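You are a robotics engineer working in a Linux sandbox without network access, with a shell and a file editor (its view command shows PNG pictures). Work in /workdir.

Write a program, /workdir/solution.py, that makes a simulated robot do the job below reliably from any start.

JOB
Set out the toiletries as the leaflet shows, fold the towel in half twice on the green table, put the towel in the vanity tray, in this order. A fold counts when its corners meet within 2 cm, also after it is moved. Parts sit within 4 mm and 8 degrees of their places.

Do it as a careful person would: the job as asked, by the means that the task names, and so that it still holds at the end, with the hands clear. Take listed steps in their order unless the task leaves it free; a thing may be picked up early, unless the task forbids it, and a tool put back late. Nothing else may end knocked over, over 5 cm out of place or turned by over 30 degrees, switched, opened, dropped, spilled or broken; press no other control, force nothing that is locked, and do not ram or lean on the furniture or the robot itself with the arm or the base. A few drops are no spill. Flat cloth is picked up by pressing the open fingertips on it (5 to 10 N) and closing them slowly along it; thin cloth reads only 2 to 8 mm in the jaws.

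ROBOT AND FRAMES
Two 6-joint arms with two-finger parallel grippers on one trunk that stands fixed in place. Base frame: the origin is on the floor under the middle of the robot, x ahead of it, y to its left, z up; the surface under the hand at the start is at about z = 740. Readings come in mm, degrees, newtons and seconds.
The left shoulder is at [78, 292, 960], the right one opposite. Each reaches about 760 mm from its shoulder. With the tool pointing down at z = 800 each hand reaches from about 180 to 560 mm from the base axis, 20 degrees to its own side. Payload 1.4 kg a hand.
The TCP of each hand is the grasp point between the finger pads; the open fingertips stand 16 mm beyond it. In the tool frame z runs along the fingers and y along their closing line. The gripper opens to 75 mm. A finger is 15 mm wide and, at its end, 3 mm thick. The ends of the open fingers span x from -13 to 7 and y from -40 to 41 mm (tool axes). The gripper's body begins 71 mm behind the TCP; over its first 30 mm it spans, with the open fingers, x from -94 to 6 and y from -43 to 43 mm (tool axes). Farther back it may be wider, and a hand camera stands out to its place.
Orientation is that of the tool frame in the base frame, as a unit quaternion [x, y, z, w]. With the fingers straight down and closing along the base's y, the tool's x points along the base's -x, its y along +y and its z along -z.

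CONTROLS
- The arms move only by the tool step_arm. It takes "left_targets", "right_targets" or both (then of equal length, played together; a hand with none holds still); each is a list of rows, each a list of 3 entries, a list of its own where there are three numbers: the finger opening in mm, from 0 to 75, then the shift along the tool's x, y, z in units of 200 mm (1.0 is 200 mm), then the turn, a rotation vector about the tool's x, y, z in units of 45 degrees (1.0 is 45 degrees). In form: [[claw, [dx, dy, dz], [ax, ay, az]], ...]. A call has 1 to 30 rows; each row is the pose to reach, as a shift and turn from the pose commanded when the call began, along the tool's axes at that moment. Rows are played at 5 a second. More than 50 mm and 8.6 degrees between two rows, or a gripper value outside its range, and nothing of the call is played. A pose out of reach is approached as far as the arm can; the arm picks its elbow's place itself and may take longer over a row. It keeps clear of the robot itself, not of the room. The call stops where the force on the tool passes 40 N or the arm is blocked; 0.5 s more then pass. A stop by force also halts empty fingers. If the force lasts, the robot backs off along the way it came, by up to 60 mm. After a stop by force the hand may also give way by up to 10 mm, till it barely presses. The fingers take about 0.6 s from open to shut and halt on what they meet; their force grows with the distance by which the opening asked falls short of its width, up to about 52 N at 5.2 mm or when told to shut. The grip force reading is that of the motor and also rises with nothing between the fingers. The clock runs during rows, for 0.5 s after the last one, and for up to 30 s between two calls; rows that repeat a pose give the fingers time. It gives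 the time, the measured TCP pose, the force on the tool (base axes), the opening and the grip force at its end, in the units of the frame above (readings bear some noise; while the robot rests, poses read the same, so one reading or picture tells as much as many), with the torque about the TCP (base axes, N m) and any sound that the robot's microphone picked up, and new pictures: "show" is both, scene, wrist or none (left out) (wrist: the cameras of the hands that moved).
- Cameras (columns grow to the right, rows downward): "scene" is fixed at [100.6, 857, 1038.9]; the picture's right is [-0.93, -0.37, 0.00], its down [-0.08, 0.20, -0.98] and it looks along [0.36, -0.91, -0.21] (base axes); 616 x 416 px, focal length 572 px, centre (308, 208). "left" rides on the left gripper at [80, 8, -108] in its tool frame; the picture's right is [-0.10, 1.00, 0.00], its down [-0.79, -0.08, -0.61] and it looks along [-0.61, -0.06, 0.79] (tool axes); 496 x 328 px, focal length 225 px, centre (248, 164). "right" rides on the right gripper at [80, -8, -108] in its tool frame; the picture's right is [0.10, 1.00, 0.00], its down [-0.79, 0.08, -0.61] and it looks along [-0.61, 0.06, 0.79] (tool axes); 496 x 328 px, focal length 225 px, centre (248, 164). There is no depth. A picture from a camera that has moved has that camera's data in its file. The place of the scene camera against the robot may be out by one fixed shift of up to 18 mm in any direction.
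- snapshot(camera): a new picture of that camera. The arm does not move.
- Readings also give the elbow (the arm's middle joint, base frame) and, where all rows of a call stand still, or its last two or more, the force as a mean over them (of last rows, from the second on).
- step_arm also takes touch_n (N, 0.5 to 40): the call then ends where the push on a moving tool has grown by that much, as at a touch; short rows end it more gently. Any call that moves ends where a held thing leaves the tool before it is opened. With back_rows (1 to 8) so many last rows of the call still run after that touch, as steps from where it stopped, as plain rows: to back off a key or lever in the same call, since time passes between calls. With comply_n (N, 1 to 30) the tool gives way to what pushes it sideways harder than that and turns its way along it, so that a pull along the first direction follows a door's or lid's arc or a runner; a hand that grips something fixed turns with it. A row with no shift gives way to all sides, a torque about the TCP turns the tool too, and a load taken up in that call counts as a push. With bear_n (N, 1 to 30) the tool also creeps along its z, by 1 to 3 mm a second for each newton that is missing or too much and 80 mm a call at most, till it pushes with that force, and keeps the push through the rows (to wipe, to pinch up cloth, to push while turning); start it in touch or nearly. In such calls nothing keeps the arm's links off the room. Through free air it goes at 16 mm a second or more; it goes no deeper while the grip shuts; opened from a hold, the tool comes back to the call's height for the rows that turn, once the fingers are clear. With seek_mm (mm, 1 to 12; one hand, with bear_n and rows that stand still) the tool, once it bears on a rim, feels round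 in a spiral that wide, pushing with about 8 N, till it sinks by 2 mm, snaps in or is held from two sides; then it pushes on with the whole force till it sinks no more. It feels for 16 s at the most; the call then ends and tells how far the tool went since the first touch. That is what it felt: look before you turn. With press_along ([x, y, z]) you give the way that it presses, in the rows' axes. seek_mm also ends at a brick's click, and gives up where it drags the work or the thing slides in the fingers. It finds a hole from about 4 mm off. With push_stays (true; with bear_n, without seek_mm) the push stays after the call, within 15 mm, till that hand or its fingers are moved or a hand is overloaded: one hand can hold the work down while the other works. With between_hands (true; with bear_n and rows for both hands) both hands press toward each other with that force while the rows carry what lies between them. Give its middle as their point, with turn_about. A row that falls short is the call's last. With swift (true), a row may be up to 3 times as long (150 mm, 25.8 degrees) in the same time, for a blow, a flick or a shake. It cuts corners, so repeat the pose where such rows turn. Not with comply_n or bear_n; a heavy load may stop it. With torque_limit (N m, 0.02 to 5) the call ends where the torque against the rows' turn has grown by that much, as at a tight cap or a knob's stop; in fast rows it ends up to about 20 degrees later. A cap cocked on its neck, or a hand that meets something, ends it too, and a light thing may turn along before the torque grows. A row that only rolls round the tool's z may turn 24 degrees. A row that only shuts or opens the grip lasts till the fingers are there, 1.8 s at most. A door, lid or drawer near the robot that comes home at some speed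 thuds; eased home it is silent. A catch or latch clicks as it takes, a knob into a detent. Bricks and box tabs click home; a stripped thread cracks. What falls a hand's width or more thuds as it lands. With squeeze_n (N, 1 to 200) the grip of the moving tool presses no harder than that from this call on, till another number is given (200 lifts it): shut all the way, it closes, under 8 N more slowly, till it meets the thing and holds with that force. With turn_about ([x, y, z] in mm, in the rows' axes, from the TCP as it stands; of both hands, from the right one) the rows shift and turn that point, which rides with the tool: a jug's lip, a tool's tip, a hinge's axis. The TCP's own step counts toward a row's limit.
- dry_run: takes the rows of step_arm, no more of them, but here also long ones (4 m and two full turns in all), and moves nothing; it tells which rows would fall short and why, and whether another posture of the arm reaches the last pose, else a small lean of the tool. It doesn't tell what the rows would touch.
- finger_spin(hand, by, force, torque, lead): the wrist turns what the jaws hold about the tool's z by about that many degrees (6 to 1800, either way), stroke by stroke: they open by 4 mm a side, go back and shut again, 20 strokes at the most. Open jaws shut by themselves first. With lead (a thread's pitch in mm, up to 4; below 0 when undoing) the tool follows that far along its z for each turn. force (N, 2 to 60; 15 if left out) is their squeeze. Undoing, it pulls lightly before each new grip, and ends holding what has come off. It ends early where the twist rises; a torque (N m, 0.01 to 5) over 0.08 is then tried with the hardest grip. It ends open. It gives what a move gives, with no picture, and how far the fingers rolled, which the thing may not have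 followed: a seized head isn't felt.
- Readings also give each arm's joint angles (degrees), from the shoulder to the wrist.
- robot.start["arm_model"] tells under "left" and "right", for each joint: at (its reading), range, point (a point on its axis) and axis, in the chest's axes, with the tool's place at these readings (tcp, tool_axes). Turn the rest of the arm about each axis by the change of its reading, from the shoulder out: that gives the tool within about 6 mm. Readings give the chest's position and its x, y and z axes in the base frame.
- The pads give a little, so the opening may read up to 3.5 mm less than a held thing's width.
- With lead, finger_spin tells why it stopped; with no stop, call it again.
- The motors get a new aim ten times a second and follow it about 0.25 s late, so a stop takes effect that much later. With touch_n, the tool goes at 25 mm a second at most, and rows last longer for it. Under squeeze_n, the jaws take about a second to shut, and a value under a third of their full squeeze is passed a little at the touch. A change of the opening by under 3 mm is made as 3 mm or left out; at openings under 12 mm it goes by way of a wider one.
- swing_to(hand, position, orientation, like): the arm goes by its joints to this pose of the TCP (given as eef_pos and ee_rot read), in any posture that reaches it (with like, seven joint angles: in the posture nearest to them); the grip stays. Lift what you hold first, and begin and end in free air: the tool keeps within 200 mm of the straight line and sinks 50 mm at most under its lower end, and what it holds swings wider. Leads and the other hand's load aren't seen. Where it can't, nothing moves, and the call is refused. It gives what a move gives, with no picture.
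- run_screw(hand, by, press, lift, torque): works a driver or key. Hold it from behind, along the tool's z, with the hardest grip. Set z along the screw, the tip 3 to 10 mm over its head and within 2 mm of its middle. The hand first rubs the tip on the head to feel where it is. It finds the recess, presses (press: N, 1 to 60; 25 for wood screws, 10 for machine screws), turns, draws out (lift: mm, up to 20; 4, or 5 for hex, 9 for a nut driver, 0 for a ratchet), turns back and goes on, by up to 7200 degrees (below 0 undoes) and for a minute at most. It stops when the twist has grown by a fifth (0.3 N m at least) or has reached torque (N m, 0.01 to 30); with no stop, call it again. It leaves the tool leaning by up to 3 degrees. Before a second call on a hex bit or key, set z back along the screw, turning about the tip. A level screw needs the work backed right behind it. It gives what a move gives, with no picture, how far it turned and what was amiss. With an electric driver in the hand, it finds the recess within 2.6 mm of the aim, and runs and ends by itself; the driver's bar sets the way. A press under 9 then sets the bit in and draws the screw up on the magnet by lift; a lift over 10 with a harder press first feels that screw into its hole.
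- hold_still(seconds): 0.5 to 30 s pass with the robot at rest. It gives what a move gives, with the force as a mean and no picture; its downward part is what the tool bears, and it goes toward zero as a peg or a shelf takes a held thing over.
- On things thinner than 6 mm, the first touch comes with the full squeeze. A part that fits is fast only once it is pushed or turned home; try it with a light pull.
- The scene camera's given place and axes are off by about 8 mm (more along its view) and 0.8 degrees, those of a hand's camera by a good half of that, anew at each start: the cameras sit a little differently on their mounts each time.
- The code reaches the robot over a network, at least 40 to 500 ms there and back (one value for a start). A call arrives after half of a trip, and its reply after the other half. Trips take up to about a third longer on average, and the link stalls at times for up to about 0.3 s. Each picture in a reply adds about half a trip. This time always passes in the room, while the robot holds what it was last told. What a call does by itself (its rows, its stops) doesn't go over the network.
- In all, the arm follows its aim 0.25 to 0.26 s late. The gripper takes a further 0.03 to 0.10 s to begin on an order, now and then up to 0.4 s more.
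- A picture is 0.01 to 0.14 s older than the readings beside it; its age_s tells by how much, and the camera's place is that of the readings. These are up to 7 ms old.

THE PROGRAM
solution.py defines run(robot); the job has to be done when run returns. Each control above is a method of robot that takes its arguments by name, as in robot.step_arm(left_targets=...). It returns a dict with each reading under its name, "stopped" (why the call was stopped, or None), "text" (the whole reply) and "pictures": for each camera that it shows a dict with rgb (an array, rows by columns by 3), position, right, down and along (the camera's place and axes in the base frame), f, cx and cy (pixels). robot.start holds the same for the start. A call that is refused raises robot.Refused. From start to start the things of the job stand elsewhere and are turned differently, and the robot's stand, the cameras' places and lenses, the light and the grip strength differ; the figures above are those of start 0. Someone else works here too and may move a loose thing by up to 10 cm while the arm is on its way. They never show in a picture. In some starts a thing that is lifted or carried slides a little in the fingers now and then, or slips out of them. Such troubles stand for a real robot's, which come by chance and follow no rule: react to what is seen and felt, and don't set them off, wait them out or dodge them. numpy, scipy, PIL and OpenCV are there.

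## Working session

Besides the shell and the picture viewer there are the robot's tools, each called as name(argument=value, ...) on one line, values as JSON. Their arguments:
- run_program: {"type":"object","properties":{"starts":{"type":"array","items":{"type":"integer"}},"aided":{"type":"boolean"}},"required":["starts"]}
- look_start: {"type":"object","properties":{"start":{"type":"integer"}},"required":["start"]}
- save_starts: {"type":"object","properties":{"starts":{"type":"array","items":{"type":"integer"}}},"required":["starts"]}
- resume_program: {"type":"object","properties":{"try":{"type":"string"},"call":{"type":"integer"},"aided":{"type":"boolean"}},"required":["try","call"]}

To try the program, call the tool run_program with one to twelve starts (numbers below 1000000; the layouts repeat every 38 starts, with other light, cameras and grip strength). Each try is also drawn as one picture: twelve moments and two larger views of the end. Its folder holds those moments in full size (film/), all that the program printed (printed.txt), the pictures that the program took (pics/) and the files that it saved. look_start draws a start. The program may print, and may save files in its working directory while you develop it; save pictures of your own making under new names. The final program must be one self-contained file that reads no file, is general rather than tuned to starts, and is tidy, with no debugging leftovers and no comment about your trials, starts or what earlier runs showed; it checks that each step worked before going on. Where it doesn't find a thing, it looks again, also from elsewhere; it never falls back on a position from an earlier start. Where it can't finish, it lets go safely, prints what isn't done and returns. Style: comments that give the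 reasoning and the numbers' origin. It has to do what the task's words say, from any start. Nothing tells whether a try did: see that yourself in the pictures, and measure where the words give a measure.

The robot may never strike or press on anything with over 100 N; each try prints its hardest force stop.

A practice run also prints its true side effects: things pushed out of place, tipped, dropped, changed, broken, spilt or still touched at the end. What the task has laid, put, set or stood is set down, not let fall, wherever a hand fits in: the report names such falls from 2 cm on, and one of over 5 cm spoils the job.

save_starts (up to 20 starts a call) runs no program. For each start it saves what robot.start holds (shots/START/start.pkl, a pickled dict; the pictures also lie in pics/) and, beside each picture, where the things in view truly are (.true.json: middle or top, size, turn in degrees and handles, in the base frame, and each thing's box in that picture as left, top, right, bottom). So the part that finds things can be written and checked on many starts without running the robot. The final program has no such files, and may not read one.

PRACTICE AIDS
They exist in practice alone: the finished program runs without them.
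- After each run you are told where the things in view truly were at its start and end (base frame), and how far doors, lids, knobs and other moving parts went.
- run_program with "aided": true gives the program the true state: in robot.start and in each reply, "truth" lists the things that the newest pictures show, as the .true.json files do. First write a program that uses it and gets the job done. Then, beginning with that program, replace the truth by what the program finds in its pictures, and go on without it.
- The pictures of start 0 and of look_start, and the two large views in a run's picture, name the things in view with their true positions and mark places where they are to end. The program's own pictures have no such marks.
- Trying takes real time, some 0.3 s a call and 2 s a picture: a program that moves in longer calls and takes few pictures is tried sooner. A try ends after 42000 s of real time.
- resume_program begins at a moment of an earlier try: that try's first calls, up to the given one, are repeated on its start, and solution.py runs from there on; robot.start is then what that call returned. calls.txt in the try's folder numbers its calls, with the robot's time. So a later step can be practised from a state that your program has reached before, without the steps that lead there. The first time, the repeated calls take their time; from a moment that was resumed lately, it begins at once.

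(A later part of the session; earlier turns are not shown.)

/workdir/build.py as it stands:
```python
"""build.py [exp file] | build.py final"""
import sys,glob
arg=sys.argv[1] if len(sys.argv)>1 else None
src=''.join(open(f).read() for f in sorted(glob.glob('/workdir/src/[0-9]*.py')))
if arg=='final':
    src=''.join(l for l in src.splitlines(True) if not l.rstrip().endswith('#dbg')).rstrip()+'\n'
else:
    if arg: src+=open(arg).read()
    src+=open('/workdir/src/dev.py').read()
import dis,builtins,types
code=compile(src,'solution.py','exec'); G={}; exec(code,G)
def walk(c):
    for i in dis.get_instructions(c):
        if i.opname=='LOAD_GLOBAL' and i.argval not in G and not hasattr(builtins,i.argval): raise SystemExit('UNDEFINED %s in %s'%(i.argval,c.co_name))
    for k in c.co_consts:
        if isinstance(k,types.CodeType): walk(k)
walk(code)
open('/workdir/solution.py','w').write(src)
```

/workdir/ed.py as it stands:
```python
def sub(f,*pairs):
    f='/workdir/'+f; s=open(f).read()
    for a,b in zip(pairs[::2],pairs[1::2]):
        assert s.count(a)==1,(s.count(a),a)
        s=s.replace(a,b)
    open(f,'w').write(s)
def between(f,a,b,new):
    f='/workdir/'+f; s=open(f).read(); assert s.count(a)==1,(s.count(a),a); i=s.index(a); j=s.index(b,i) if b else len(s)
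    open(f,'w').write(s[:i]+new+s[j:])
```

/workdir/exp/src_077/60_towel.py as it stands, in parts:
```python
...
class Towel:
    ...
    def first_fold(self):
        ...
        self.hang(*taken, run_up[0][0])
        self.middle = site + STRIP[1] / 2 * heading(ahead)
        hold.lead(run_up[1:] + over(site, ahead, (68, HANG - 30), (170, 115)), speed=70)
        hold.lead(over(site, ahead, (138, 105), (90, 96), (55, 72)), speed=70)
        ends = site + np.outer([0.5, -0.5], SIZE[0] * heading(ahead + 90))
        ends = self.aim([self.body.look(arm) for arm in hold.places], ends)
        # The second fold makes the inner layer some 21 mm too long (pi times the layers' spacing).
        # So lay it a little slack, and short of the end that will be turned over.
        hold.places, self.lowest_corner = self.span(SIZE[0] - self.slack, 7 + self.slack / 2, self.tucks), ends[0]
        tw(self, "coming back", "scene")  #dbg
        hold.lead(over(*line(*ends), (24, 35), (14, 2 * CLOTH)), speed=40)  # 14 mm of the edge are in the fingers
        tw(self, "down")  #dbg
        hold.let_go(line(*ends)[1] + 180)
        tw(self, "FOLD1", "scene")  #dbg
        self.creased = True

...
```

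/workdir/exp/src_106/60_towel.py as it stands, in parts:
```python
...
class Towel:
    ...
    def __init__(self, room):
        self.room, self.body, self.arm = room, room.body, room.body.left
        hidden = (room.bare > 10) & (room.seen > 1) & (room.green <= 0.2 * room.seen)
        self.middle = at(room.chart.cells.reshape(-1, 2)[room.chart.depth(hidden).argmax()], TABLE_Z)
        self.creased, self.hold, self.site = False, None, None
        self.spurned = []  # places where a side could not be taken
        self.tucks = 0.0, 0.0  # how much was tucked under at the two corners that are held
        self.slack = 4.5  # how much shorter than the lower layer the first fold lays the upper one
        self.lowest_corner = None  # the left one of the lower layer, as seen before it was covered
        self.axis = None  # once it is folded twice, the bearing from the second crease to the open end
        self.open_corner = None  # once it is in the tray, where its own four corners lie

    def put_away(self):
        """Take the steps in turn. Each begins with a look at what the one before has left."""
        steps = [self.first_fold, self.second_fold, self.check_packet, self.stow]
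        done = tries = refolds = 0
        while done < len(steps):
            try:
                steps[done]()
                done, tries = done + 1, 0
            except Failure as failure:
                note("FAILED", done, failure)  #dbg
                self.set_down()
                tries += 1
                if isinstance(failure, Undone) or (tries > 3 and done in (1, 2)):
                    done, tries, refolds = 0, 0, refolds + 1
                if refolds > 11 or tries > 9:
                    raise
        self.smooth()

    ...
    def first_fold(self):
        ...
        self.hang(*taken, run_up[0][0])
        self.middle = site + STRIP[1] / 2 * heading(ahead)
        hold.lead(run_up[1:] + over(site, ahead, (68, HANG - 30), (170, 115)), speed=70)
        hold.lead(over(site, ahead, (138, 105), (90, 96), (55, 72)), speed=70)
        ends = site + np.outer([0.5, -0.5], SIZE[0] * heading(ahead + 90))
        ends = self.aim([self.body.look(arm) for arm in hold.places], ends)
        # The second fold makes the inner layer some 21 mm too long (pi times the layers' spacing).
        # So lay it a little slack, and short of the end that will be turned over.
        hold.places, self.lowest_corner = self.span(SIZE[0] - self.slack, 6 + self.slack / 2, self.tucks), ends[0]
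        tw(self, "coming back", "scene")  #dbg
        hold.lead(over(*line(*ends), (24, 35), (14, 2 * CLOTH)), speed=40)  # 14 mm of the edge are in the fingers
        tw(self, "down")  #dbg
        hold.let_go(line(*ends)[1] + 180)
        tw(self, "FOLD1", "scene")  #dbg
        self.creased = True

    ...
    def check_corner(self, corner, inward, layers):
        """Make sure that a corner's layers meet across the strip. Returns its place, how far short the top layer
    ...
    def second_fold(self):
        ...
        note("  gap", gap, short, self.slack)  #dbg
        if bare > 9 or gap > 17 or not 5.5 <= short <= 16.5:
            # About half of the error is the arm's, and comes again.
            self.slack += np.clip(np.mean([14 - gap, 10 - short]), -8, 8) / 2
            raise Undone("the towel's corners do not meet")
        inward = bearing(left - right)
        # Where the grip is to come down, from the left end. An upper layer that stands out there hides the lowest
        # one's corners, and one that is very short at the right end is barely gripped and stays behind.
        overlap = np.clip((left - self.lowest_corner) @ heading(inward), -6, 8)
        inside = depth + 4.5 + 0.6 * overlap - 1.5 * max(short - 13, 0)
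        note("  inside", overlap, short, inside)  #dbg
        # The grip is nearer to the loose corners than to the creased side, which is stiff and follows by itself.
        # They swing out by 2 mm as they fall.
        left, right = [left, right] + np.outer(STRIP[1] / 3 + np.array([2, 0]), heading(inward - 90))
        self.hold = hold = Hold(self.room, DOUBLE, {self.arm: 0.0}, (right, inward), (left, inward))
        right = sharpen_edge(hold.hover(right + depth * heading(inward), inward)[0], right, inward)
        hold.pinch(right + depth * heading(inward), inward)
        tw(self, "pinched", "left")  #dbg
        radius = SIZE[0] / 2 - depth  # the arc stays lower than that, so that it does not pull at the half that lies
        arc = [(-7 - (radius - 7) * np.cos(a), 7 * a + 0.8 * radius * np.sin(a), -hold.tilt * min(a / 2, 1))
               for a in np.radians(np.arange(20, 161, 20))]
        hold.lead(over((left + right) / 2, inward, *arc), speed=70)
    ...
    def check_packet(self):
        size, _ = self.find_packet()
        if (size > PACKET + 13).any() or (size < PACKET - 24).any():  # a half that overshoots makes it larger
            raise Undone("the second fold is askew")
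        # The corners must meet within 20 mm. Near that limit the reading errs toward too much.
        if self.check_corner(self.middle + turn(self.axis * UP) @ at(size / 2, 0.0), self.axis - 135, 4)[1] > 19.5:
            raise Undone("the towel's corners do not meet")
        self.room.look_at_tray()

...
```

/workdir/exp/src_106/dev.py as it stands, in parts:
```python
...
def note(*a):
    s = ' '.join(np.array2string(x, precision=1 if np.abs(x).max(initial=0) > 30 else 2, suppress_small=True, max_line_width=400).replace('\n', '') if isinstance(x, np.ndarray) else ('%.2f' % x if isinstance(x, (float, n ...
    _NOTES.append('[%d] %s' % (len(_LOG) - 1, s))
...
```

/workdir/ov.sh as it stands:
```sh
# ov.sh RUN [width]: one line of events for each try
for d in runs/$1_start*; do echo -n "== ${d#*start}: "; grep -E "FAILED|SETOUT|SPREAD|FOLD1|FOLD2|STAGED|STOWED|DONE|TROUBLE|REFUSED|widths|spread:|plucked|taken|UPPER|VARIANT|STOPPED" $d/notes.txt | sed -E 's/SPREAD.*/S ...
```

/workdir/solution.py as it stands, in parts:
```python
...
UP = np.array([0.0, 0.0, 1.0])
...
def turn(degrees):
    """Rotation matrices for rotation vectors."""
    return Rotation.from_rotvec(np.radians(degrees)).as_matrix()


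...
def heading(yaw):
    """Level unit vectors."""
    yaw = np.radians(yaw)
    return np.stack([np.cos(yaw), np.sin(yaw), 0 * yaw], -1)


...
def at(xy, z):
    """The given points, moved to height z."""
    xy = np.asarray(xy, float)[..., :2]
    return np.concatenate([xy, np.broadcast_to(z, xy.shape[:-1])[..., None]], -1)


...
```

```bash
cd /workdir && cat src/dev.py; nproc; df -h /workdir | tail -1
```

```text
# ======== development only
import pickle as _pickle, time as _time, traceback as _tb, zlib as _zlib
_LOG = []; _NOTES = []; _T = {}
def note(*a):
    s = ' '.join(np.array2string(x, precision=1 if np.abs(x).max(initial=0) > 30 else 2, suppress_small=True, max_line_width=400).replace('\n', '') if isinstance(x, np.ndarray) else ('%.2f' % x if isinstance(x, (float, np.floating)) else str(x)) for x in a)
    _NOTES.append('[%d] %s' % (len(_LOG) - 1, s))
def truth(name):
    return _T.get(name)
def _keep(r):
    r = dict(r)
    for t in r.get('truth') or []:
        _T[t['name'] + ('_top' if 'top' in t else '')] = t
    r['pictures'] = {k: dict(v, rgb=cv2.imencode('.png', v['rgb'])[1]) for k, v in r.get('pictures', {}).items()}
    return r
class _Logged:
    def __init__(s, robot):
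        s._r = robot; s.start = robot.start; s.Refused = robot.Refused; _LOG.append(('start', {}, _keep(robot.start)))
    def __getattr__(s, n):
        def f(**k):
            _snap()
            try: r = getattr(s._r, n)(**k)
            except s.Refused as e:
                _LOG.append((n, k, str(e))); note('REFUSED', n, str(e)); raise
            _LOG.append((n, k, _keep(r)))
            extra = [x + ': ' + str(r[x]) for x in r if not x.startswith(('left_', 'right_', 'chest', 'left joints', 'right joints')) and x not in ('stopped', 'text', 'time_s', 'truth', 'pictures', 'taken')]
            if extra: note('   >>', n, *extra)
            return r
        return f
_run = run
def run(robot):
    t = _time.time(); c = _time.process_time()
    try: _run(_Logged(robot))
    except Exception:
        note(_tb.format_exc()); print(_tb.format_exc()[-300:])
    note('real', _time.time() - t, 'cpu', _time.process_time() - c)
    _dump_state(); _pickle.dump(_LOG, open('log.pkl', 'wb')); open('notes.txt', 'w').write('\n'.join(_NOTES) + '\n')

def _unpack(r):
    return dict(r, pictures={k: dict(v, rgb=cv2.imdecode(v['rgb'], 1)) for k, v in r['pictures'].items()})
class _Replay:
    class Refused(Exception): pass
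    def __init__(s, d): s.L = _pickle.load(open('/workdir/runs/%s/log.pkl' % d, 'rb')); s.i = 0; s.start = _unpack(s.L[0][2])
    def __getattr__(s, n):
        def f(**k):
            s.i += 1; assert s.L[s.i][0] == n
            if isinstance(s.L[s.i][2], str): raise s.Refused(s.L[s.i][2])
            _LOG.append(s.L[s.i]); _keep(dict(s.L[s.i][2], pictures={}))
            return _unpack(s.L[s.i][2])
        return f
def mine(tray, p):
    """true base coordinates -> the program's frame"""
    t = truth('vanity tray_top')
    return tray.to_room((np.array(p) - at(t['top'], 0)) @ turn((t['yaw'] + 90) * UP) + [0, 34, 0])
_KEPT = {}; _SNAPS = {}
def keep(**k): _KEPT.update(k)
def _snap():
    import copy
    if 'body' in _KEPT: _SNAPS[len(_LOG) - 1] = [copy.deepcopy(a.__dict__) for a in _KEPT['body'].arms]
def _dump_state():
    _snap()
    _pickle.dump((_SNAPS, {k: (type(v).__name__, {a: b for a, b in v.__dict__.items() if isinstance(b, (np.ndarray, float, int, str, bool, np.floating))}) for k, v in _KEPT.items() if k != 'body'}), open('state.pkl', 'wb'))
def resume(robot, d, call):
    """body and kept objects as they were after that call of that try"""
    snaps, objs = _pickle.load(open('/workdir/runs/%s/state.pkl' % d, 'rb'))
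    L = _pickle.load(open('/workdir/runs/%s/log.pkl' % d, 'rb'))
    del _LOG[:]; _T.clear()
    for e in L[:call + 1]:
        _LOG.append(e if len(_LOG) == 0 or isinstance(e[2], str) else (e[0], e[1], dict(e[2], pictures={})))
        if not isinstance(e[2], str): _keep(dict(e[2], pictures={}))
    body = Body.__new__(Body); body.robot = robot; body.arms = []
    for s in snaps[call]:
        a = Arm.__new__(Arm); a.__dict__.update(s); a.read(robot.start); body.arms.append(a)
    body.left, body.right = body.arms
    out = {}
    for k, (c, s) in objs.items():
        o = globals()[c].__new__(globals()[c]); o.__dict__.update(s); out[k] = o
    keep(body=body, **out)
    return body, out
def ortho(views, cells, z=745.):
    ims = []
    for v in views:
        m = v.project(at(cells, z)).astype(np.float32)
        ims.append(cv2.remap(v.rgb * v.free[..., None], m, None, cv2.INTER_LINEAR))
    ims = np.array(ims); w = (ims[..., 1:2] > 5) * ims[..., 1:2] ** 2
    return (ims * w).sum(0) / (w.sum(0) + 1e-6)
def corners_true(tray):
    t = truth('towel')
    return mine(tray, t['own_corners']) if t and truth('vanity tray_top') else np.zeros((0, 3))
_SHOTS = []
def shot(room, o):
    """picture of the work area in the tray's frame, 2 mm a pixel"""
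    cells = room.tray.to_room(at(grid(np.arange(300, -300, -2.), np.arange(880, -100, -2.)), 745.))
    im = np.clip(ortho(o.views, cells) * [0.83, 1, 0.85], 0, 255).astype(np.uint8)
    cs = cv2.findContours((o.chart.read(o.mask, cells) > .5).astype(np.uint8), cv2.RETR_LIST, cv2.CHAIN_APPROX_NONE)[0]
    for c in cs: im[c[::4, 0, 1], c[::4, 0, 0]] = (0, 0, 255)
    _SHOTS.append([len(_LOG) - 1, im, room.tray])
    C = corners_true(room.tray)
    for i, c in enumerate(C): mark(c, (255, 0, 0), '%d:%d' % (i, c[2] - 740))
    cv2.putText(im, '%d %.2f' % (len(_LOG) - 1, o.cover), (4, 14), 0, 0.5, (255, 255, 0))
    note('shot', len(o.views), 'cover', o.cover, C.round(), truth('towel') and truth('towel')['lies_open'])
    _save_shot()
def _px(p):
    o = _SHOTS[-1][2].to_own(at(p, 0.)); return (int(round((880 - o[1]) / 2)), int(round((300 - o[0]) / 2)))
def _save_shot(): cv2.imwrite('shot%04d.png' % _SHOTS[-1][0], _SHOTS[-1][1][..., ::-1])
def mark(p, colour=(255, 255, 0), text='', to=None):
    if not _SHOTS: return
    im = _SHOTS[-1][1]; cv2.circle(im, _px(p), 2, colour, -1)
    if to is not None: cv2.line(im, _px(p), _px(to), colour, 1)
    if text: cv2.putText(im, text, (_px(p)[0] + 3, _px(p)[1] - 3), 0, 0.35, colour)
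    _save_shot()
def prepare(robot):
    body = Body(robot); keep(body=body)
    tray, views = calibrate(body)
    room = Room(body, tray, views); keep(tray=tray, room=room)
    room.park(body.right)
    return room
def resume_room(robot, d, call):
    body, K = resume(robot, d, call); room = K['room']; room.body = body; room.tray = K['tray']; room.things = {}
    for (kind, name), seat in zip([(Bottle, "lotion"), (Bottle, "mouthwash"), (Bottle, "bath gel"), (Carton, "dental kit"), (Soap, "soap")], SEATS):
        room.things[name] = kind(name, seat).balls(room.tray.to_room(seat), room.tray.axes)
    room.chart = Chart([-400, -850], [1300, 1300], 5.0)
    return room
def st(room, tag, *cams):
    for c in cams or ('scene',): room.body.robot.snapshot(camera=c)
    L = room.body.left; t = truth('towel')
    note(tag, corners_true(room.tray).round(), t['lies_open'], t['top_z'], 'gap', L.opening, 'tips', L.pose()[0] + L.pose()[1] @ PINCH)
    return corners_true(room.tray)
_NAMES = {'lotion': 'lotion bottle', 'mouthwash': 'mouthwash bottle', 'bath gel': 'bath gel bottle', 'dental kit': 'dental kit', 'soap': 'wrapped soap'}
def off_truth(tray, item, foot, axes):
    """centre minus true centre, yaw minus true yaw, true tilt"""
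    t = truth(_NAMES[item.name])
    if not t or not truth('vanity tray_top'): return np.zeros(0)
    return np.r_[foot + item.height / 2 * axes[:, 2] - mine(tray, t['centre']), 0 if item.round else wrap(bearing(axes[:, 1]) - t['yaw'], 180), t['tilt']].round(1)

def tw(T, tag, *cams):
    """true corners in the site's frame; a packet's corners against its first, in its own axes"""
    for c in cams: T.body.robot.snapshot(camera=c)
    C = corners_true(T.room.tray)
    if not len(C): return note(tag)
    own = lambda p: (p - T.site[0]) @ turn(T.site[1] * UP)
    tips = [own(a.pose()[0] + a.pose()[1] @ PINCH).round().astype(int).tolist() for a in T.body.arms if a.gap == 0 and a.opening > 0.5]
    D = norm((C[:, None] - C)[..., :2])[np.triu_indices(4, 1)]
    P = own(C)
    if D.max() < 80: P[1:] -= P[0]; D = D[[D.argmax()]]
    note(tag, str(P.round().astype(int).tolist()).replace(' ', ''), 'tips' * bool(tips), str(tips or '').replace(' ', ''), 'D', D[D < 80].round().astype(int).tolist())
def setup(robot, d, call):
    room = resume_room(robot, d, call)
    T = Towel(room); keep(towel=T)
    return T
def pk(T, tag, *cams):
    """packet: centre, axis bearing, corners against the lowest in its own axes"""
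    for c in cams: T.body.robot.snapshot(camera=c)
    t = truth('towel'); tray = T.room.tray
    if not t or not truth('vanity tray_top'): return note(tag)
    C, Q, M = corners_true(tray), mine(tray, t['corners']), mine(tray, t['centre'])
    i = norm((Q - C.mean(0))[:, :2]).argmin(); Q = np.roll(Q, -i, 0)
    a, b = Q[0] - Q[1] + Q[3] - Q[2], Q[0] - Q[3] + Q[1] - Q[2]
    if norm(a) < norm(b): a, b = b, a
    P = (C - C[0]) @ turn(bearing(a) * UP)
    note(tag, 'mid', tray.to_own(M)[:2].round(), 'axis %d %d' % (bearing(a), bearing(b)), 'size %d %d' % (norm(a) / 2, norm(b) / 2), 'top', t['top_z'], 'z0 %d' % (C[0, 2] - 740), str(P[1:].round().astype(int).tolist()).replace(' ', ''), 'D %d' % norm((C[:, None] - C)[..., :2]).max())
    return M, bearing(a)
def save_view(T, v, tag, corner):
    d = {k: getattr(v, k) for k in ('rgb', 'light', 'red', 'blue', 'free', 'eye', 'axes', 'f', 'middle')}
    _pickle.dump((d, corners_true(T.room.tray), corner, T.axis, T.room.tray.origin, T.room.tray.yaw), open('view%04d_%s.pkl' % (len(_LOG), tag), 'wb'))
def trial_smooth(T, size):
    T.room.make_way(T.arm)
    corner = at(T.middle + turn(T.axis * UP) @ at(size / 2, 0.0), TRAY_FLOOR)
    for k in range(3):
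        if T.arm.gap: T.body.grip(T.arm, 0)
        save_view(T, T.close_view(corner, T.axis - 135), 'diag', corner)
        save_view(T, T.close_view(corner + 20 * heading(T.axis - 90), T.axis - 180), 'axis', corner)
        if k < 2:
            a = at(corner + turn(T.axis * UP) @ np.array([-55, -35, 0]), TRAY_FLOOR + 4 * PRESSED)
            T.slide(np.linspace(a, a + 20 * heading(T.axis), 3))
            pk(T, "SMOOTHED", "scene")
2
/dev/vda        252G   18G   65G  21% /
```

```bash
cd /workdir && for d in runs/*_start*; do n=${d#runs/}; n=${n%%_*}; if [ $((10#$n)) -ge 70 ] && [ -f $d/notes.txt ] && grep -q "FAILED 2" $d/notes.txt; then echo "$d F2:$(grep -c 'FAILED 2' $d/notes.txt) pl:$(grep -c plucked $d/notes.txt) F0:$(grep -c 'FAILED 0' $d/notes.txt) done:$(grep -c DONE $d/notes.txt) $(tail -1 $d/notes.txt)"; fi; done; python3 an31.py 70
```

```text
runs/070_start1029 F2:1 pl:3 F0:0 done:1 [1162] real 2236.41 cpu 64.75
runs/070_start1033 F2:1 pl:1 F0:0 done:1 [945] real 1434.08 cpu 56.84
runs/070_start1035 F2:1 pl:5 F0:3 done:1 [2448] real 3934.35 cpu 131.26
runs/073_start1069 F2:1 pl:3 F0:2 done:1 [1325] real 2325.55 cpu 65.46
runs/074_start1075 F2:1 pl:1 F0:0 done:1 [692] real 1202.83 cpu 37.02
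runs/076_start1099 F2:1 pl:2 F0:2 done:1 [1365] real 2454.91 cpu 70.01
runs/103_start1251 F2:3 pl:8 F0:2 done:0 [2501] real 5778.05 cpu 131.21
runs/106_start1266 F2:2 pl:26 F0:11 done:0 [7981] real 15449.38 cpu 361.99
156
strip corner-low(2) inset(2) | packet corner-low(2) inset(2) | across L2 L3 L4 | along L2 L3 L4 | right across, D, D
[ -1.1  -0.1   5.5  -0.6  -1.8   2.7   1.7 -12.3  -0.5   0.3  -1.1   2.2   9.9  -2.7  -2.4  14.9  12.7]
[2.7 3.7 3.2 1.4 3.6 4.9 2.4 4.1 3.5 4.5 4.1 4.1 5.8 5.8 3.1 3.4 4.6]
[ -6  -1   1   0 -15   0   1 -12  -7 -18 -17   0   2  -9  -3  19  20] 106_start1275
[  1  -1   5   0   2   7   3 -18  -3   8   1   2  16  -2   0  19  -1] 103_start1251
[ -2  -2   8   0  -4  -2   0 -24   0   2  -3  -5   2 -18   1  20  -1] 070_start1035
[  1   3   3   0  -1   3   3 -20   0   8   1   2   8 -11  -2  21  -1] 106_start1266
[-2 -7  9 -4 -5 -8  4 -4 19 11  5 -1 18  8  3 21 17] 096_start1250
[  0   1   1  -2   1   4   0 -19  -4   1  -4   1  10 -10  -2  21  18] 070_start1032
[ -4   5  10   0 -10  13   1  -6   4   3  -5   4  20  10   1  21  19] 071_start1037
[  0  -3   8  -1   3   8   1 -22   0   4  -4  -2  14  -8   2  23  -1] 070_start1033
[  2  -1   3   0   4  12   6 -22  -1  12   6   7  20   0  -1  23  -1] 076_start1099
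[ 0  7  8 -1 -2 21  0 -4  6 -1 -3 11 25 17 -2 25 21] 075_start1086
[ -1  -1   9 -12  -2   0  -1 -22   8   7   3 -19   4 -21   0  25  -1] 070_start1029
[ -2   0   9  -4  -5   2  10 -14   7  -3  -1 -23   0 -10  -4  25  22] 074_start1078

[  2   6   4  -1   2  14   0 -10   1   5   3   4  17   7  -3  18  14] 072_start1051
[ -6  -1   1   0 -15   0   1 -12  -7 -18 -17   0   2  -9  -3  19  20] 106_start1275
[ -4   5  10   0 -10  13   1  -6   4   3  -5   4  20  10   1  21  19] 071_start1037
[ -2   3   5   0  -3  16   0 -13   1   4  -1   2  19   6   1  19  18] 071_start1038
[ -7   7  10   0 -10  18   1  -9   0  -3 -12   6  18   7   1  18  14] 071_start1047
[ 0  7  8 -1 -2 21  0 -4  6 -1 -3 11 25 17 -2 25 21] 075_start1086
[0] [0.43, 0.56] -0.16987179487179488 3.76237138585519 3.431088476397607
[0, 2] [0.73, 0.54, -0.06] -0.16987179487179488 3.76237138585519 3.4267588679088283
[0, 2, 14] [1.61, 0.57, -0.1, 0.25] -0.16987179487179488 3.76237138585519 3.3417470351289196
-0.10617490532347046 0.39876519459088205 1.4607330685257394 3.806788542628934
```

```bash
cd /workdir && python3 - <<'E'
from ed import *
sub('src/60_towel.py',
 "self.slack = 4.5 ", "self.slack = 5.5 ",
 "6 + self.slack / 2", "7 + self.slack / 2",
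 "refolds > 11", "refolds > 8",
 "        overlap = np.clip((left - self.lowest_corner) @ heading(inward), -6, 8)\n",
 "        across, overlap, _ = np.clip((left - self.lowest_corner) @ turn((inward - 90) * UP), -6, 8)\n",
 "np.array([2, 0]), heading(inward - 90))", "np.array([2 - across / 2, 0]), heading(inward - 90))",
 """        # The corners must meet within 20 mm. Near that limit the reading errs toward too much.
        if self.check_corner(self.middle + turn(self.axis * UP) @ at(size / 2, 0.0), self.axis - 135, 4)[1] > 19.5:
""",
 """        # The corners must meet within 20 mm. Where upper layers stand out, the lowest corner is known from before.
        corner, short, _ = self.check_corner(self.middle + turn(self.axis * UP) @ at(size / 2, 0.0), self.axis - 135, 4)
        across, along, _ = np.abs((corner - self.lowest_corner) @ turn(self.site[1] * UP))
        note("  packet corner", short, across, along)  #dbg
        if short > 20 or across > 14 or along > 19:
""")
E
python3 build.py && awk 'length>120' solution.py | grep -v dbg | head -3; python3 build.py final && awk 'length>120' solution.py | wc -l; cp solution.py exp/final_107.txt; python3 build.py
```

```text
    s = ' '.join(np.array2string(x, precision=1 if np.abs(x).max(initial=0) > 30 else 2, suppress_small=True, max_line_width=400).replace('\n', '') if isinstance(x, np.ndarray) else ('%.2f' % x if isinstance(x, (float, np.floating)) else str(x)) for x in a)
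            extra = [x + ': ' + str(r[x]) for x in r if not x.startswith(('left_', 'right_', 'chest', 'left joints', 'right joints')) and x not in ('stopped', 'text', 'time_s', 'truth', 'pictures', 'taken')]
    def __init__(s, d): s.L = _pickle.load(open('/workdir/runs/%s/log.pkl' % d, 'rb')); s.i = 0; s.start = _unpack(s.L[0][2])
0
```

run_program(starts=[1266,1275,1276,1277], aided=true)

```text
start 1266: the program ran to its end; ended at 4919 s after 2722 calls; force stops 0; side effects: none; picture: runs/107_start1266/film.png
truly, at the start (base frame, mm): lotion bottle middle [290.0, 30.0, 779.0], turned -125.0 degrees; mouthwash bottle middle [487.0, 19.0, 779.0], turned 154.0 degrees; bath gel bottle middle [298.0, -378.0, 779.0], turned -109.0 degrees; dental kit middle [380.0, -458.0, 785.0], turned -127.0 degrees; wrapped soap middle [368.0, -540.0, 750.0], turned -67.0 degrees; towel middle [415.0, 198.0, 761.0], its own corners [[430.0, 236.0, 743.0], [464.0, 119.0, 744.0], [377.0, 79.0, 743.0], [354.0, 315.0, 743.0]], 31% lying open; green table top [580.0, 20.0, 740.0], turned -90.0 degrees; vanity tray top [470.0, -241.0, 746.0], turned -90.0 degrees; vanity tray middle [470.0, -275.0, 752.0], turned -90.0 degrees
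truly, at the end (base frame, mm): lotion bottle middle [580.0, -379.0, 787.0], turned 158.0 degrees; mouthwash bottle middle [529.0, -378.0, 787.0], turned 100.0 degrees; bath gel bottle middle [479.0, -378.0, 787.0], turned -89.0 degrees; dental kit middle [431.0, -378.0, 793.0], turned -90.0 degrees; wrapped soap middle [370.0, -380.0, 768.0], turned -44.0 degrees; towel middle [425.0, -241.0, 759.0], its own corners [[355.0, -149.0, 771.0], [360.0, -152.0, 749.0], [355.0, -150.0, 754.0], [354.0, -148.0, 765.0]], 26% lying open; green table top [580.0, 20.0, 740.0], turned -90.0 degrees; vanity tray top [470.0, -241.0, 746.0], turned -90.0 degrees; vanity tray middle [470.0, -275.0, 752.0], turned -90.0 degrees

start 1275: the program ran to its end; ended at 3011 s after 1482 calls; force stops 0; side effects: none; picture: runs/107_start1275/film.png
truly, at the start (base frame, mm): lotion bottle middle [396.0, -180.0, 779.0], turned -53.0 degrees; mouthwash bottle middle [417.0, 122.0, 779.0], turned -24.0 degrees; bath gel bottle middle [454.0, 18.0, 779.0], turned 48.0 degrees; dental kit middle [509.0, -386.0, 785.0], turned -48.0 degrees; wrapped soap middle [368.0, -276.0, 750.0], turned -147.0 degrees; towel middle [524.0, 220.0, 762.0], its own corners [[530.0, 251.0, 743.0], [578.0, 137.0, 744.0], [502.0, 116.0, 774.0], [445.0, 323.0, 743.0]], 28% lying open; green table top [680.0, 120.0, 740.0], turned -90.0 degrees; vanity tray top [570.0, -141.0, 746.0], turned -90.0 degrees; vanity tray middle [570.0, -175.0, 752.0], turned -90.0 degrees
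truly, at the end (base frame, mm): lotion bottle middle [680.0, -278.0, 787.0], turned -66.0 degrees; mouthwash bottle middle [630.0, -279.0, 787.0], turned -69.0 degrees; bath gel bottle middle [579.0, -279.0, 787.0], turned 10.0 degrees; dental kit middle [530.0, -279.0, 793.0], turned -90.0 degrees; wrapped soap middle [470.0, -279.0, 768.0], turned -150.0 degrees; towel middle [532.0, -144.0, 759.0], its own corners [[470.0, -44.0, 751.0], [470.0, -58.0, 773.0], [476.0, -44.0, 765.0], [465.0, -48.0, 758.0]], 26% lying open; green table top [680.0, 120.0, 740.0], turned -90.0 degrees; vanity tray top [570.0, -141.0, 746.0], turned -90.0 degrees; vanity tray middle [570.0, -175.0, 752.0], turned -90.0 degrees

start 1276: the program ran to its end; ended at 829 s after 540 calls; force stops 0; side effects: none; picture: runs/107_start1276/film.png
truly, at the start (base frame, mm): lotion bottle middle [378.0, -177.0, 779.0], turned 95.0 degrees; mouthwash bottle middle [452.0, 44.0, 779.0], turned 46.0 degrees; bath gel bottle middle [420.0, -435.0, 779.0], turned -170.0 degrees; dental kit middle [345.0, 7.0, 785.0], turned 165.0 degrees; wrapped soap middle [372.0, -329.0, 750.0], turned -96.0 degrees; towel middle [472.0, 293.0, 761.0], its own corners [[464.0, 331.0, 743.0], [558.0, 251.0, 744.0], [507.0, 189.0, 768.0], [365.0, 355.0, 743.0]], 29% lying open; green table top [680.0, 120.0, 740.0], turned -90.0 degrees; vanity tray top [570.0, -141.0, 746.0], turned -90.0 degrees; vanity tray middle [570.0, -175.0, 752.0], turned -90.0 degrees
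truly, at the end (base frame, mm): lotion bottle middle [680.0, -279.0, 787.0], turned 74.0 degrees; mouthwash bottle middle [631.0, -279.0, 787.0], turned -3.0 degrees; bath gel bottle middle [581.0, -279.0, 787.0], turned -143.0 degrees; dental kit middle [531.0, -279.0, 793.0], turned 90.0 degrees; wrapped soap middle [469.0, -279.0, 768.0], turned -91.0 degrees; towel middle [530.0, -147.0, 759.0], its own corners [[472.0, -51.0, 749.0], [465.0, -60.0, 769.0], [467.0, -46.0, 761.0], [464.0, -52.0, 755.0]], 26% lying open; green table top [680.0, 120.0, 740.0], turned -90.0 degrees; vanity tray top [570.0, -141.0, 746.0], turned -90.0 degrees; vanity tray middle [570.0, -175.0, 752.0], turned -90.0 degrees

start 1277: the program ran to its end; ended at 1475 s after 745 calls; force stops 0; side effects: none; picture: runs/107_start1277/film.png
truly, at the start (base frame, mm): lotion bottle middle [308.0, 37.0, 779.0], turned 128.0 degrees; mouthwash bottle middle [266.0, -391.0, 779.0], turned 173.0 degrees; bath gel bottle middle [288.0, -279.0, 779.0], turned 34.0 degrees; dental kit middle [292.0, -184.0, 785.0], turned 89.0 degrees; wrapped soap middle [342.0, -373.0, 750.0], turned -21.0 degrees; towel middle [373.0, 190.0, 763.0], its own corners [[360.0, 222.0, 743.0], [464.0, 166.0, 744.0], [421.0, 100.0, 769.0], [254.0, 226.0, 743.0]], 28% lying open; green table top [580.0, 120.0, 740.0], turned -90.0 degrees; vanity tray top [470.0, -141.0, 746.0], turned -90.0 degrees; vanity tray middle [470.0, -175.0, 752.0], turned -90.0 degrees
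truly, at the end (base frame, mm): lotion bottle middle [581.0, -279.0, 787.0], turned -10.0 degrees; mouthwash bottle middle [530.0, -278.0, 787.0], turned -131.0 degrees; bath gel bottle middle [479.0, -279.0, 787.0], turned 33.0 degrees; dental kit middle [429.0, -279.0, 793.0], turned 91.0 degrees; wrapped soap middle [369.0, -279.0, 768.0], turned 5.0 degrees; towel middle [431.0, -148.0, 759.0], its own corners [[367.0, -54.0, 749.0], [368.0, -58.0, 769.0], [369.0, -45.0, 761.0], [365.0, -52.0, 755.0]], 26% lying open; green table top [580.0, 120.0, 740.0], turned -90.0 degrees; vanity tray top [470.0, -141.0, 746.0], turned -90.0 degrees; vanity tray middle [470.0, -175.0, 752.0], turned -90.0 degrees
```

```bash
cd /workdir; for d in runs/107_start*; do echo "== $d"; grep -E "FAILED|SPREAD|FOLD1|FOLD2|STOWED|DONE|TROUBLE|REFUSED|\]   gap|spread:|plucked|taken|UPPER|packet corner|widths|inset 2|top layer|real" $d/notes.txt | sed -E 's/SPREAD.*/SPREAD/; s/(STAGED|STOWED) .* D/\1/; s/(plucked|taken) .*/\1/; s/; the commanded.*//; s/stopped in row [0-9]+//; s/the towel.s //; s/ +/ /g' | tr '\n' '|' | sed 's/FOLD1/\nFOLD1/g'; echo; done
```

```text
== runs/107_start1266
[206] TROUBLE the soap is not between the fingers|[404] SPREAD|[433] 
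FOLD1 [[-18,201,9],[-18,-194,3],[-20,-176,9],[-16,205,14]] D [5, 18]|[456] widths [142.1 141.4]|[459] inset 2 [ 7.87 -1.46 0. ]|[462] inset 2 [ 5.59 13.71 0. ]|[462] gap 17.26 14.47 5.50|[462] FAILED 1 corners do not meet|[470] UPPER|[473] inset 2 [ 7.87 -1.46 0. ]|[476] inset 2 [ 4.7 14.38 0. ]|[500] FAILED 0 edge is not where it should be|[518] UPPER|[521] inset 2 [ 5.9 -1.09 0. ]|[524] inset 2 [0. 0. 0.]|[543] UPPER|[546] inset 2 [ 5.9 -1.09 0. ]|[549] inset 2 [0. 0. 0.]|[568] UPPER|[571] inset 2 [ 4.92 -0.91 0. ]|[574] inset 2 [0. 0. 0.]|[601] plucked|[741] plucked|[913] plucked|[914] spread: the towel is not in the fingers|[1043] plucked|[1204] plucked|[1309] FAILED 0 the towel could not be spread out|[1431] spread: the towel is not in the fingers|[1554] plucked|[1822] plucked|[2014] FAILED 0 the towel could not be spread out|[2222] plucked|[2399] SPREAD|[2430] 
FOLD1 [[6,-213,3],[-1,181,3],[0,181,9],[4,-204,8]] D [9, 1]|[2440] widths [141.9 141.4]|[2443] inset 2 [ 0.96 -6.73 0. ]|[2446] inset 2 [1.3 1.82 0. ]|[2446] gap 10.16 2.02 3.57|[2446] FAILED 1 corners do not meet|[2454] UPPER|[2457] inset 2 [ 1.45 -6.81 0. ]|[2460] inset 2 [2.63 0.6 0. ]|[2489] 
FOLD1 [[-10,-192,3],[2,203,3],[0,211,8],[-17,-172,8]] D [21, 8]|[2509] widths [140.7 146.4]|[2512] inset 2 [ 1.94 -0.47 0. ]|[2515] inset 2 [ 3.03 12.64 0. ]|[2515] gap 17.76 12.98 6.52|[2515] FAILED 1 corners do not meet|[2523] UPPER|[2526] inset 2 [ 1.94 -0.47 0. ]|[2529] inset 2 [ 3.15 13.13 0. ]|[2558] 
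FOLD1 [[-2,-196,3],[10,200,3],[8,204,9],[-5,-177,8]] D [20, 5]|[2568] widths [143.9 144.8]|[2571] inset 2 [ 1.93 -2.97 0. ]|[2574] inset 2 [2.08 9.78 0. ]|[2574] gap 16.11 9.99 4.84|[2592] FOLD2 [[10,193,27],[1,7,-24],[-2,11,-19],[-5,12,-6]] D [13]|[2607] packet corner 9.47 1.56 0.58|[2669] STOWED 13|[2677] top layer 18.00|[2689] top layer 17.50|[2701] top layer 15.00|[2713] top layer 0.00|[2722] DONE|[2722] real 4576.19 cpu 121.78|
== runs/107_start1275
[401] taken|[494] SPREAD|[523] 
FOLD1 [[-4,202,3],[2,-194,3],[3,-178,9],[-2,206,14]] D [4, 16]|[536] widths [141.4 141.9]|[539] inset 2 [ 7. -0. 0.]|[542] inset 2 [ 5. 16.5 0. ]|[542] gap 16.85 16.50 5.50|[560] FOLD2 [[-5,200,3],[-5,19,19],[-4,20,13],[1,4,5]] D [20]|[571] packet corner 0.08 16.05 13.71|[571] FAILED 2 corners do not meet|[593] plucked|[687] taken|[757] SPREAD|[785] 
FOLD1 [[-7,-186,12],[-6,201,12],[-6,198,6],[-6,-196,3]] D [10, 3]|[795] widths [140.4 142.4]|[798] inset 2 [ 8. -0. 0.]|[801] inset 2 [6.5 4.5 0. ]|[801] gap 11.04 4.50 5.50|[801] FAILED 1 corners do not meet|[812] UPPER|[815] inset 2 [ 6. -0. 0.]|[818] inset 2 [6. 4.5 0. ]|[847] 
FOLD1 [[4,-142,3],[40,237,24],[50,232,12],[-23,-95,3]] D [54, 11]|[857] widths [133.4 145.2]|[857] FAILED 1 the first fold is askew|[863] UPPER|[866] inset 2 [ 5.43 -0.86 0. ]|[869] inset 2 [32.1 -5.1 0. ]|[888] UPPER|[891] inset 2 [ 5.9 -1.09 0. ]|[894] inset 2 [31. -5.7 0. ]|[913] UPPER|[916] inset 2 [ 5.9 -1.09 0. ]|[919] inset 2 [31. -5.7 0. ]|[946] plucked|[954] spread: (left hand): the arm was blocked (forearm on something outside)|[957] REFUSED swing_to it found no way there; nothing moved|[959] REFUSED swing_to it found no way there; nothing moved|[1244] taken|[1266] SPREAD|[1294] 
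FOLD1 [[-12,199,4],[11,-197,3],[8,-178,8],[-10,202,16]] D [4, 19]|[1307] widths [140.2 142.4]|[1310] inset 2 [9.99 0.52 0. ]|[1314] inset 2 [ 1.79 13.61 0. ]|[1314] gap 19.15 13.61 7.62|[1314] FAILED 1 corners do not meet|[1325] UPPER|[1328] inset 2 [8.49 0.44 0. ]|[1332] inset 2 [ 2.87 12.17 0. ]|[1361] 
FOLD1 [[-5,202,3],[-9,-193,3],[-12,-181,12],[-13,198,17]] D [9, 12]|[1375] widths [141.8 144.1]|[1378] inset 2 [ 1. -1. 0.]|[1381] inset 2 [ 1.5 12. 0. ]|[1381] gap 14.77 12.00 5.43|[1399] FOLD2 [[-6,200,3],[-3,-11,24],[1,5,13],[-9,-3,8]] D [16]|[1410] packet corner 15.44 11.28 4.96|[1465] STOWED 15|[1473] top layer 13.00|[1482] DONE|[1482] real 2875.36 cpu 73.83|
== runs/107_start1276
[326] SPREAD|[354] 
FOLD1 [[10,206,3],[-2,-188,3],[-4,-169,9],[13,213,13]] D [8, 19]|[364] widths [143.6 142.7]|[367] inset 2 [ 8. -0.21 0. ]|[370] inset 2 [ 0.43 16.49 0. ]|[370] gap 18.73 16.49 5.50|[370] FAILED 1 corners do not meet|[378] UPPER|[381] inset 2 [ 8. -0.21 0. ]|[384] inset 2 [ 0.91 15.48 0. ]|[413] 
FOLD1 [[11,201,3],[2,-194,3],[-1,-185,11],[3,201,14]] D [8, 9]|[426] widths [146.8 143.7]|[429] inset 2 [0. 0. 0.]|[432] inset 2 [2.5 9.5 0. ]|[432] gap 12.74 9.50 2.69|[450] FOLD2 [[11,200,3],[-7,-7,21],[-8,9,12],[-9,1,6]] D [16]|[461] packet corner 11.00 8.63 0.35|[522] STOWED 14|[531] top layer 12.00|[540] DONE|[540] real 790.00 cpu 29.01|
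== runs/107_start1277
[79] TROUBLE (right hand): the held thing left the tool|[409] taken|[521] SPREAD|[550] 
FOLD1 [[-38,186,3],[-22,-206,3],[-23,-184,10],[-34,187,13]] D [4, 22]|[563] widths [145.3 143.2]|[566] inset 2 [12.48 -0.65 0. ]|[569] inset 2 [ 9.69 22.52 0. ]|[569] gap 22.47 23.28 5.50|[569] FAILED 1 corners do not meet|[579] UPPER|[582] inset 2 [12.98 -0.68 0. ]|[585] inset 2 [10.17 22. 0. ]|[617] 
FOLD1 [[-2,193,3],[-4,-198,3],[-8,-189,8],[-4,196,14]] D [4, 9]|[630] widths [141.9 145. ]|[633] inset 2 [ 1.99 -0.21 0. ]|[636] inset 2 [0.94 8.95 0. ]|[636] gap 12.29 9.00 1.50|[654] FOLD2 [[-2,193,3],[2,-1,20],[1,14,11],[-2,4,6]] D [15]|[668] packet corner 11.50 1.27 7.04|[728] STOWED 13|[736] top layer 12.00|[745] DONE|[745] real 1391.66 cpu 43.44|
```

```bash
cd /workdir && awk -F'[][]' '$2>=470 && $2<=520' runs/107_start1266/notes.txt | cut -c1-220; echo; awk -F'[][]' '$2>=812 && $2<=850' runs/107_start1275/notes.txt | cut -c1-220; echo;  awk -F'[][]' '$2>=935 && $2<=970' runs/107_start1275/notes.txt | cut -c1-260
```

```text
[470] shot 2 cover 0.52 [[343. 458. 749.] [275.  69. 743.] [276.  87. 749.] [346. 462. 754.]] 0.53
[470] UPPER
[473]   corner left [338.8 468.7 742.8] -57.90 [0.8 1. ]
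[473]   inset 2 [ 7.87 -1.46  0.  ]
[476]   corner left [269.7  68.5 742.8] 34.50 [0.73 1.  ]
[476]   inset 2 [ 4.7  14.38  0.  ]
[485]   corner left [338.1 473.  742.8] -57.20 [0.79 0.92]
[485]   corner right [269.7  69.2 742.8] 36.40 [0.86 1.  ]
[485]   tucks [0. 0.]
[485] hover [[-18,201,9],[-18,-194,3],[-20,-176,9],[-16,205,14]]   D [5, 18]
[488]   pinch left [-1.32 -0.68 -4.69] gap 4.20 [-4.8 -0.4  6.1] pitch 0 felt -3.47
[488]   pinch right [-0.01  2.72 -0.64] gap 2.50 [-3.6 -2.7  6. ] pitch 5 felt -0.04
[490] pinched [[6,199,17],[-13,-195,3],[2,-167,15],[7,204,21]] tips [[2,192,2],[1,-155,6]] D [5, 32]
[490]   run-up 70
[491]   led left [-1.88 -1.22 -6.18] [0 0 0] gap 4.00
[491]   led right [ 0.2   1.19 -0.08] [ 0 10  0] gap 2.50
[492]   led left [-0.01 -2.33 -0.19] [ 0 15  8] gap 4.00
[492]   led right [ 2.05  0.38 -1.06] [ 0 25  0] gap 2.30
[494] hanging [[-72,181,327],[-132,-103,71],[-68,-191,321],[-71,185,334]] tips [[-70,176,312],[-68,-178,315]] D [4]
[495]   led left [ 0.17 -0.06  0.33] [0 0 0] gap 4.00
[495]   led right [-1.43  0.92 -0.69] [ 0  5 24] gap 2.30
[496]   led left [ 1.92  1.48 -0.94] [0 0 0] gap 4.00
[496]   led right [3.33 3.33 0.39] [0 5 0] gap 2.30
[500]   corner left [409.  462.4 742.8] -63.80 [0.52 0.89]
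[500]   no match [0.24 0.79]
[500] FAILED 0 the towel's edge is not where it should be
[502]   led left [2.62 0.83 0.35] [0 0 0] gap 4.00
[502]   led right [4.26 1.87 0.94] [0 5 0] gap 2.30
[503] laid out [[7,186,30],[5,-128,3],[7,-188,33],[8,191,35]] tips [[3,179,17],[5,-176,21]] D [5, 60]
[505] site [325.9 257.2 740. ] -10 [-155.  530.  740.] 0.06 0.06
[518] shot 3 cover 0.50 [[345. 440. 750.] [309. 130. 743.] [279.  72. 764.] [349. 446. 756.]] 0.48
[518] UPPER

[812] shot 3 cover 0.51 [[374.  32. 752.] [376. 419. 752.] [376. 416. 746.] [375.  22. 743.]] 0.53
[812] UPPER
[815]   corner left [375.2 422.8 742.8] -45.00 [0.81 1.  ]
[815]   inset 2 [ 6. -0.  0.]
[818]   corner left [376.5  19.  742.8] 45.00 [0.86 1.  ]
[818]   inset 2 [6.  4.5 0. ]
[827]   corner left [379.5 423.4 742.8] -47.22 [0.88 1.  ]
[827]   corner right [372.8  19.6 742.8] 43.98 [0.89 1.  ]
[827]   tucks [0. 0.]
[827] hover [[-7,-186,12],[-6,201,12],[-6,198,6],[-6,-196,3]]   D [10, 3]
[830]   pinch left [ 2.03 -0.81 -5.01] gap 3.80 [-4.7  0.3  5.6] pitch 0 felt -4.98
[830]   pinch right [-1.86 -0.3  -0.92] gap 2.40 [-5.3 -2.4  4.8] pitch 10 felt -0.23
[832] pinched [[16,-181,17],[21,189,29],[21,190,13],[-1,-194,3]] tips [[27,182,2],[17,-173,6]] D [21, 1]
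[832]   run-up 90
[833]   led left [-1.98 -0.33 -1.18] [0 0 0] gap 3.80
[833]   led right [-1.73  1.95 -0.32] [ 0 10  8] gap 2.40
[834]   led left [-3.82 -1.94 -0.96] [ 0  0 24] gap 3.80
[834]   led right [ 0.91  1.87 -2.03] [ 0 10 24] gap 2.40
[836] hanging [[-94,-185,322],[-111,184,335],[-105,185,321],[-184,-108,81]] tips [[-94,177,311],[-89,-177,314]] D [6]
[837]   led left [0.8  0.69 0.32] [0 0 8] gap 3.80
[837]   led right [-2.66  1.23 -0.66] [ 0 10 24] gap 2.40
[838]   led left [ 2.39  0.08 -1.18] [0 0 0] gap 3.80
[838]   led right [ 2.13  0.53 -3.91] [ 0 10  0] gap 2.40
[842]   corner left [434.5 449.3 742.8] -53.60 [0.5  0.66]
[842]   corner right [434.5  61.8 742.8] 26.40 [0.51 0.8 ]
[843] coming back [[58,-187,85],[52,185,100],[51,186,84],[-25,-105,3]] tips [[57,178,73],[57,-178,74]] D [1]
[844]   led left [1.8  0.75 0.99] [0 0 0] gap 3.80
[844]   led right [-0.58  0.37 -0.26] [ 0 10 24] gap 2.40
[844] down [[62,-132,26],[63,227,41],[63,229,26],[-19,-101,3]] tips [[69,221,14],[66,-123,17]] D [2]
[847] FOLD1 [[4,-142,3],[40,237,24],[50,232,12],[-23,-95,3]]   D [54, 11]

[938] shot 2 cover 0.51 [[386.  76. 743.] [422. 455. 764.] [432. 450. 752.] [359. 123. 743.]] 0.50
[938] misses [[  5.   39.9] [116.9 129. ]] plain [305.7  30. ] 1 tired 0
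[938] stroke [ 93.3 124.9   1.1   0.    5.   -0.  140. ] lack 122.19
[945]   pinch left [-1.43  0.2  -5.71] gap 3.80 [-4.7  0.1  5.8] pitch 0 felt -4.17
[946] plucked [[26,-141,9],[39,237,24],[50,232,12],[-22,-95,3]] tips [[48,-91,1]] D [66, 12]
[947]   led left [ 1.   -1.88 -1.25] [0 0 0] gap 3.80
[947] unreached rows left 78.71 [ 659.6  340.1 1062. ]
[949]   led left [-42.   -3.8 -19.1] [ 0  0 48] gap 3.80
[951] hanging [[213,129,260],[160,91,25],[155,80,7],[301,89,66]] tips [[241,134,303]] D [65, 75, 12]
[951] unreached rows left 92.70 [381.5 340.1 771.3]
[953]    >> step_arm the left forearm leant on something, up to 45 N:  hardest press of base, trunk or arm so far: 44 N stops so far: 1 stopped in row 26 (left hand): the arm was blocked (forearm on something outside); the commanded pose is now the measured on
[953] STOPPED stopped in row 26 (left hand): the arm was blocked (forearm on something outside); the commanded pose is now the measured one
[954]    >> swing_to the left forearm leant on something, up to 5 N:  hardest press of base, trunk or arm so far: 44 N stops so far: 1
[954] spread: stopped in row 26 (left hand): the arm was blocked (forearm on something outside); the commanded pose is now the measured one
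[954] unreached rows left 85.54 [381.5 340.1 771.3]
[955]    >> step_arm hardest press of base, trunk or arm so far: 44 N stops so far: 1
[956]    >> step_arm the left forearm leant on something, up to 41 N:  hardest press of base, trunk or arm so far: 44 N stops so far: 2 stopped in row 27 (left hand): the arm was blocked (forearm on something outside); the commanded pose is now the measured on
[956] STOPPED stopped in row 27 (left hand): the arm was blocked (forearm on something outside); the commanded pose is now the measured one
[957] REFUSED swing_to it found no way there; nothing moved
[957] anchor refused it found no way there; nothing moved
[957] unreached rows left 5.21 [444.9 337.1 780. ]
[958]    >> step_arm the left forearm leant on something, up to 45 N:  hardest press of base, trunk or arm so far: 44 N stops so far: 3 stopped in row 6 (left hand): the arm was blocked (forearm on something outside); the commanded pose is now the measured one
[958] STOPPED stopped in row 6 (left hand): the arm was blocked (forearm on something outside); the commanded pose is now the measured one
[959] REFUSED swing_to it found no way there; nothing moved
[959] anchor refused it found no way there; nothing moved
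[960]    >> step_arm the left forearm leant on something, up to 5 N:  hardest press of base, trunk or arm so far: 44 N stops so far: 3
[961]    >> step_arm hardest press of base, trunk or arm so far: 44 N stops so far: 3
[962]    >> step_arm hardest press of base, trunk or arm so far: 44 N stops so far: 3
[963]    >> step_arm hardest press of base, trunk or arm so far: 44 N stops so far: 3
[964]    >> step_arm hardest press of base, trunk or arm so far: 44 N stops so far: 3
[965]    >> hold_still hardest press of base, trunk or arm so far: 44 N stops so far: 3
[967]    >> step_arm hardest press of base, trunk or arm so far: 44 N stops so far: 3
[968]    >> hold_still hardest press of base, trunk or arm so far: 44 N stops so far: 3
[970]    >> step_arm hardest press of base, trunk or arm so far: 44 N stops so far: 3
```

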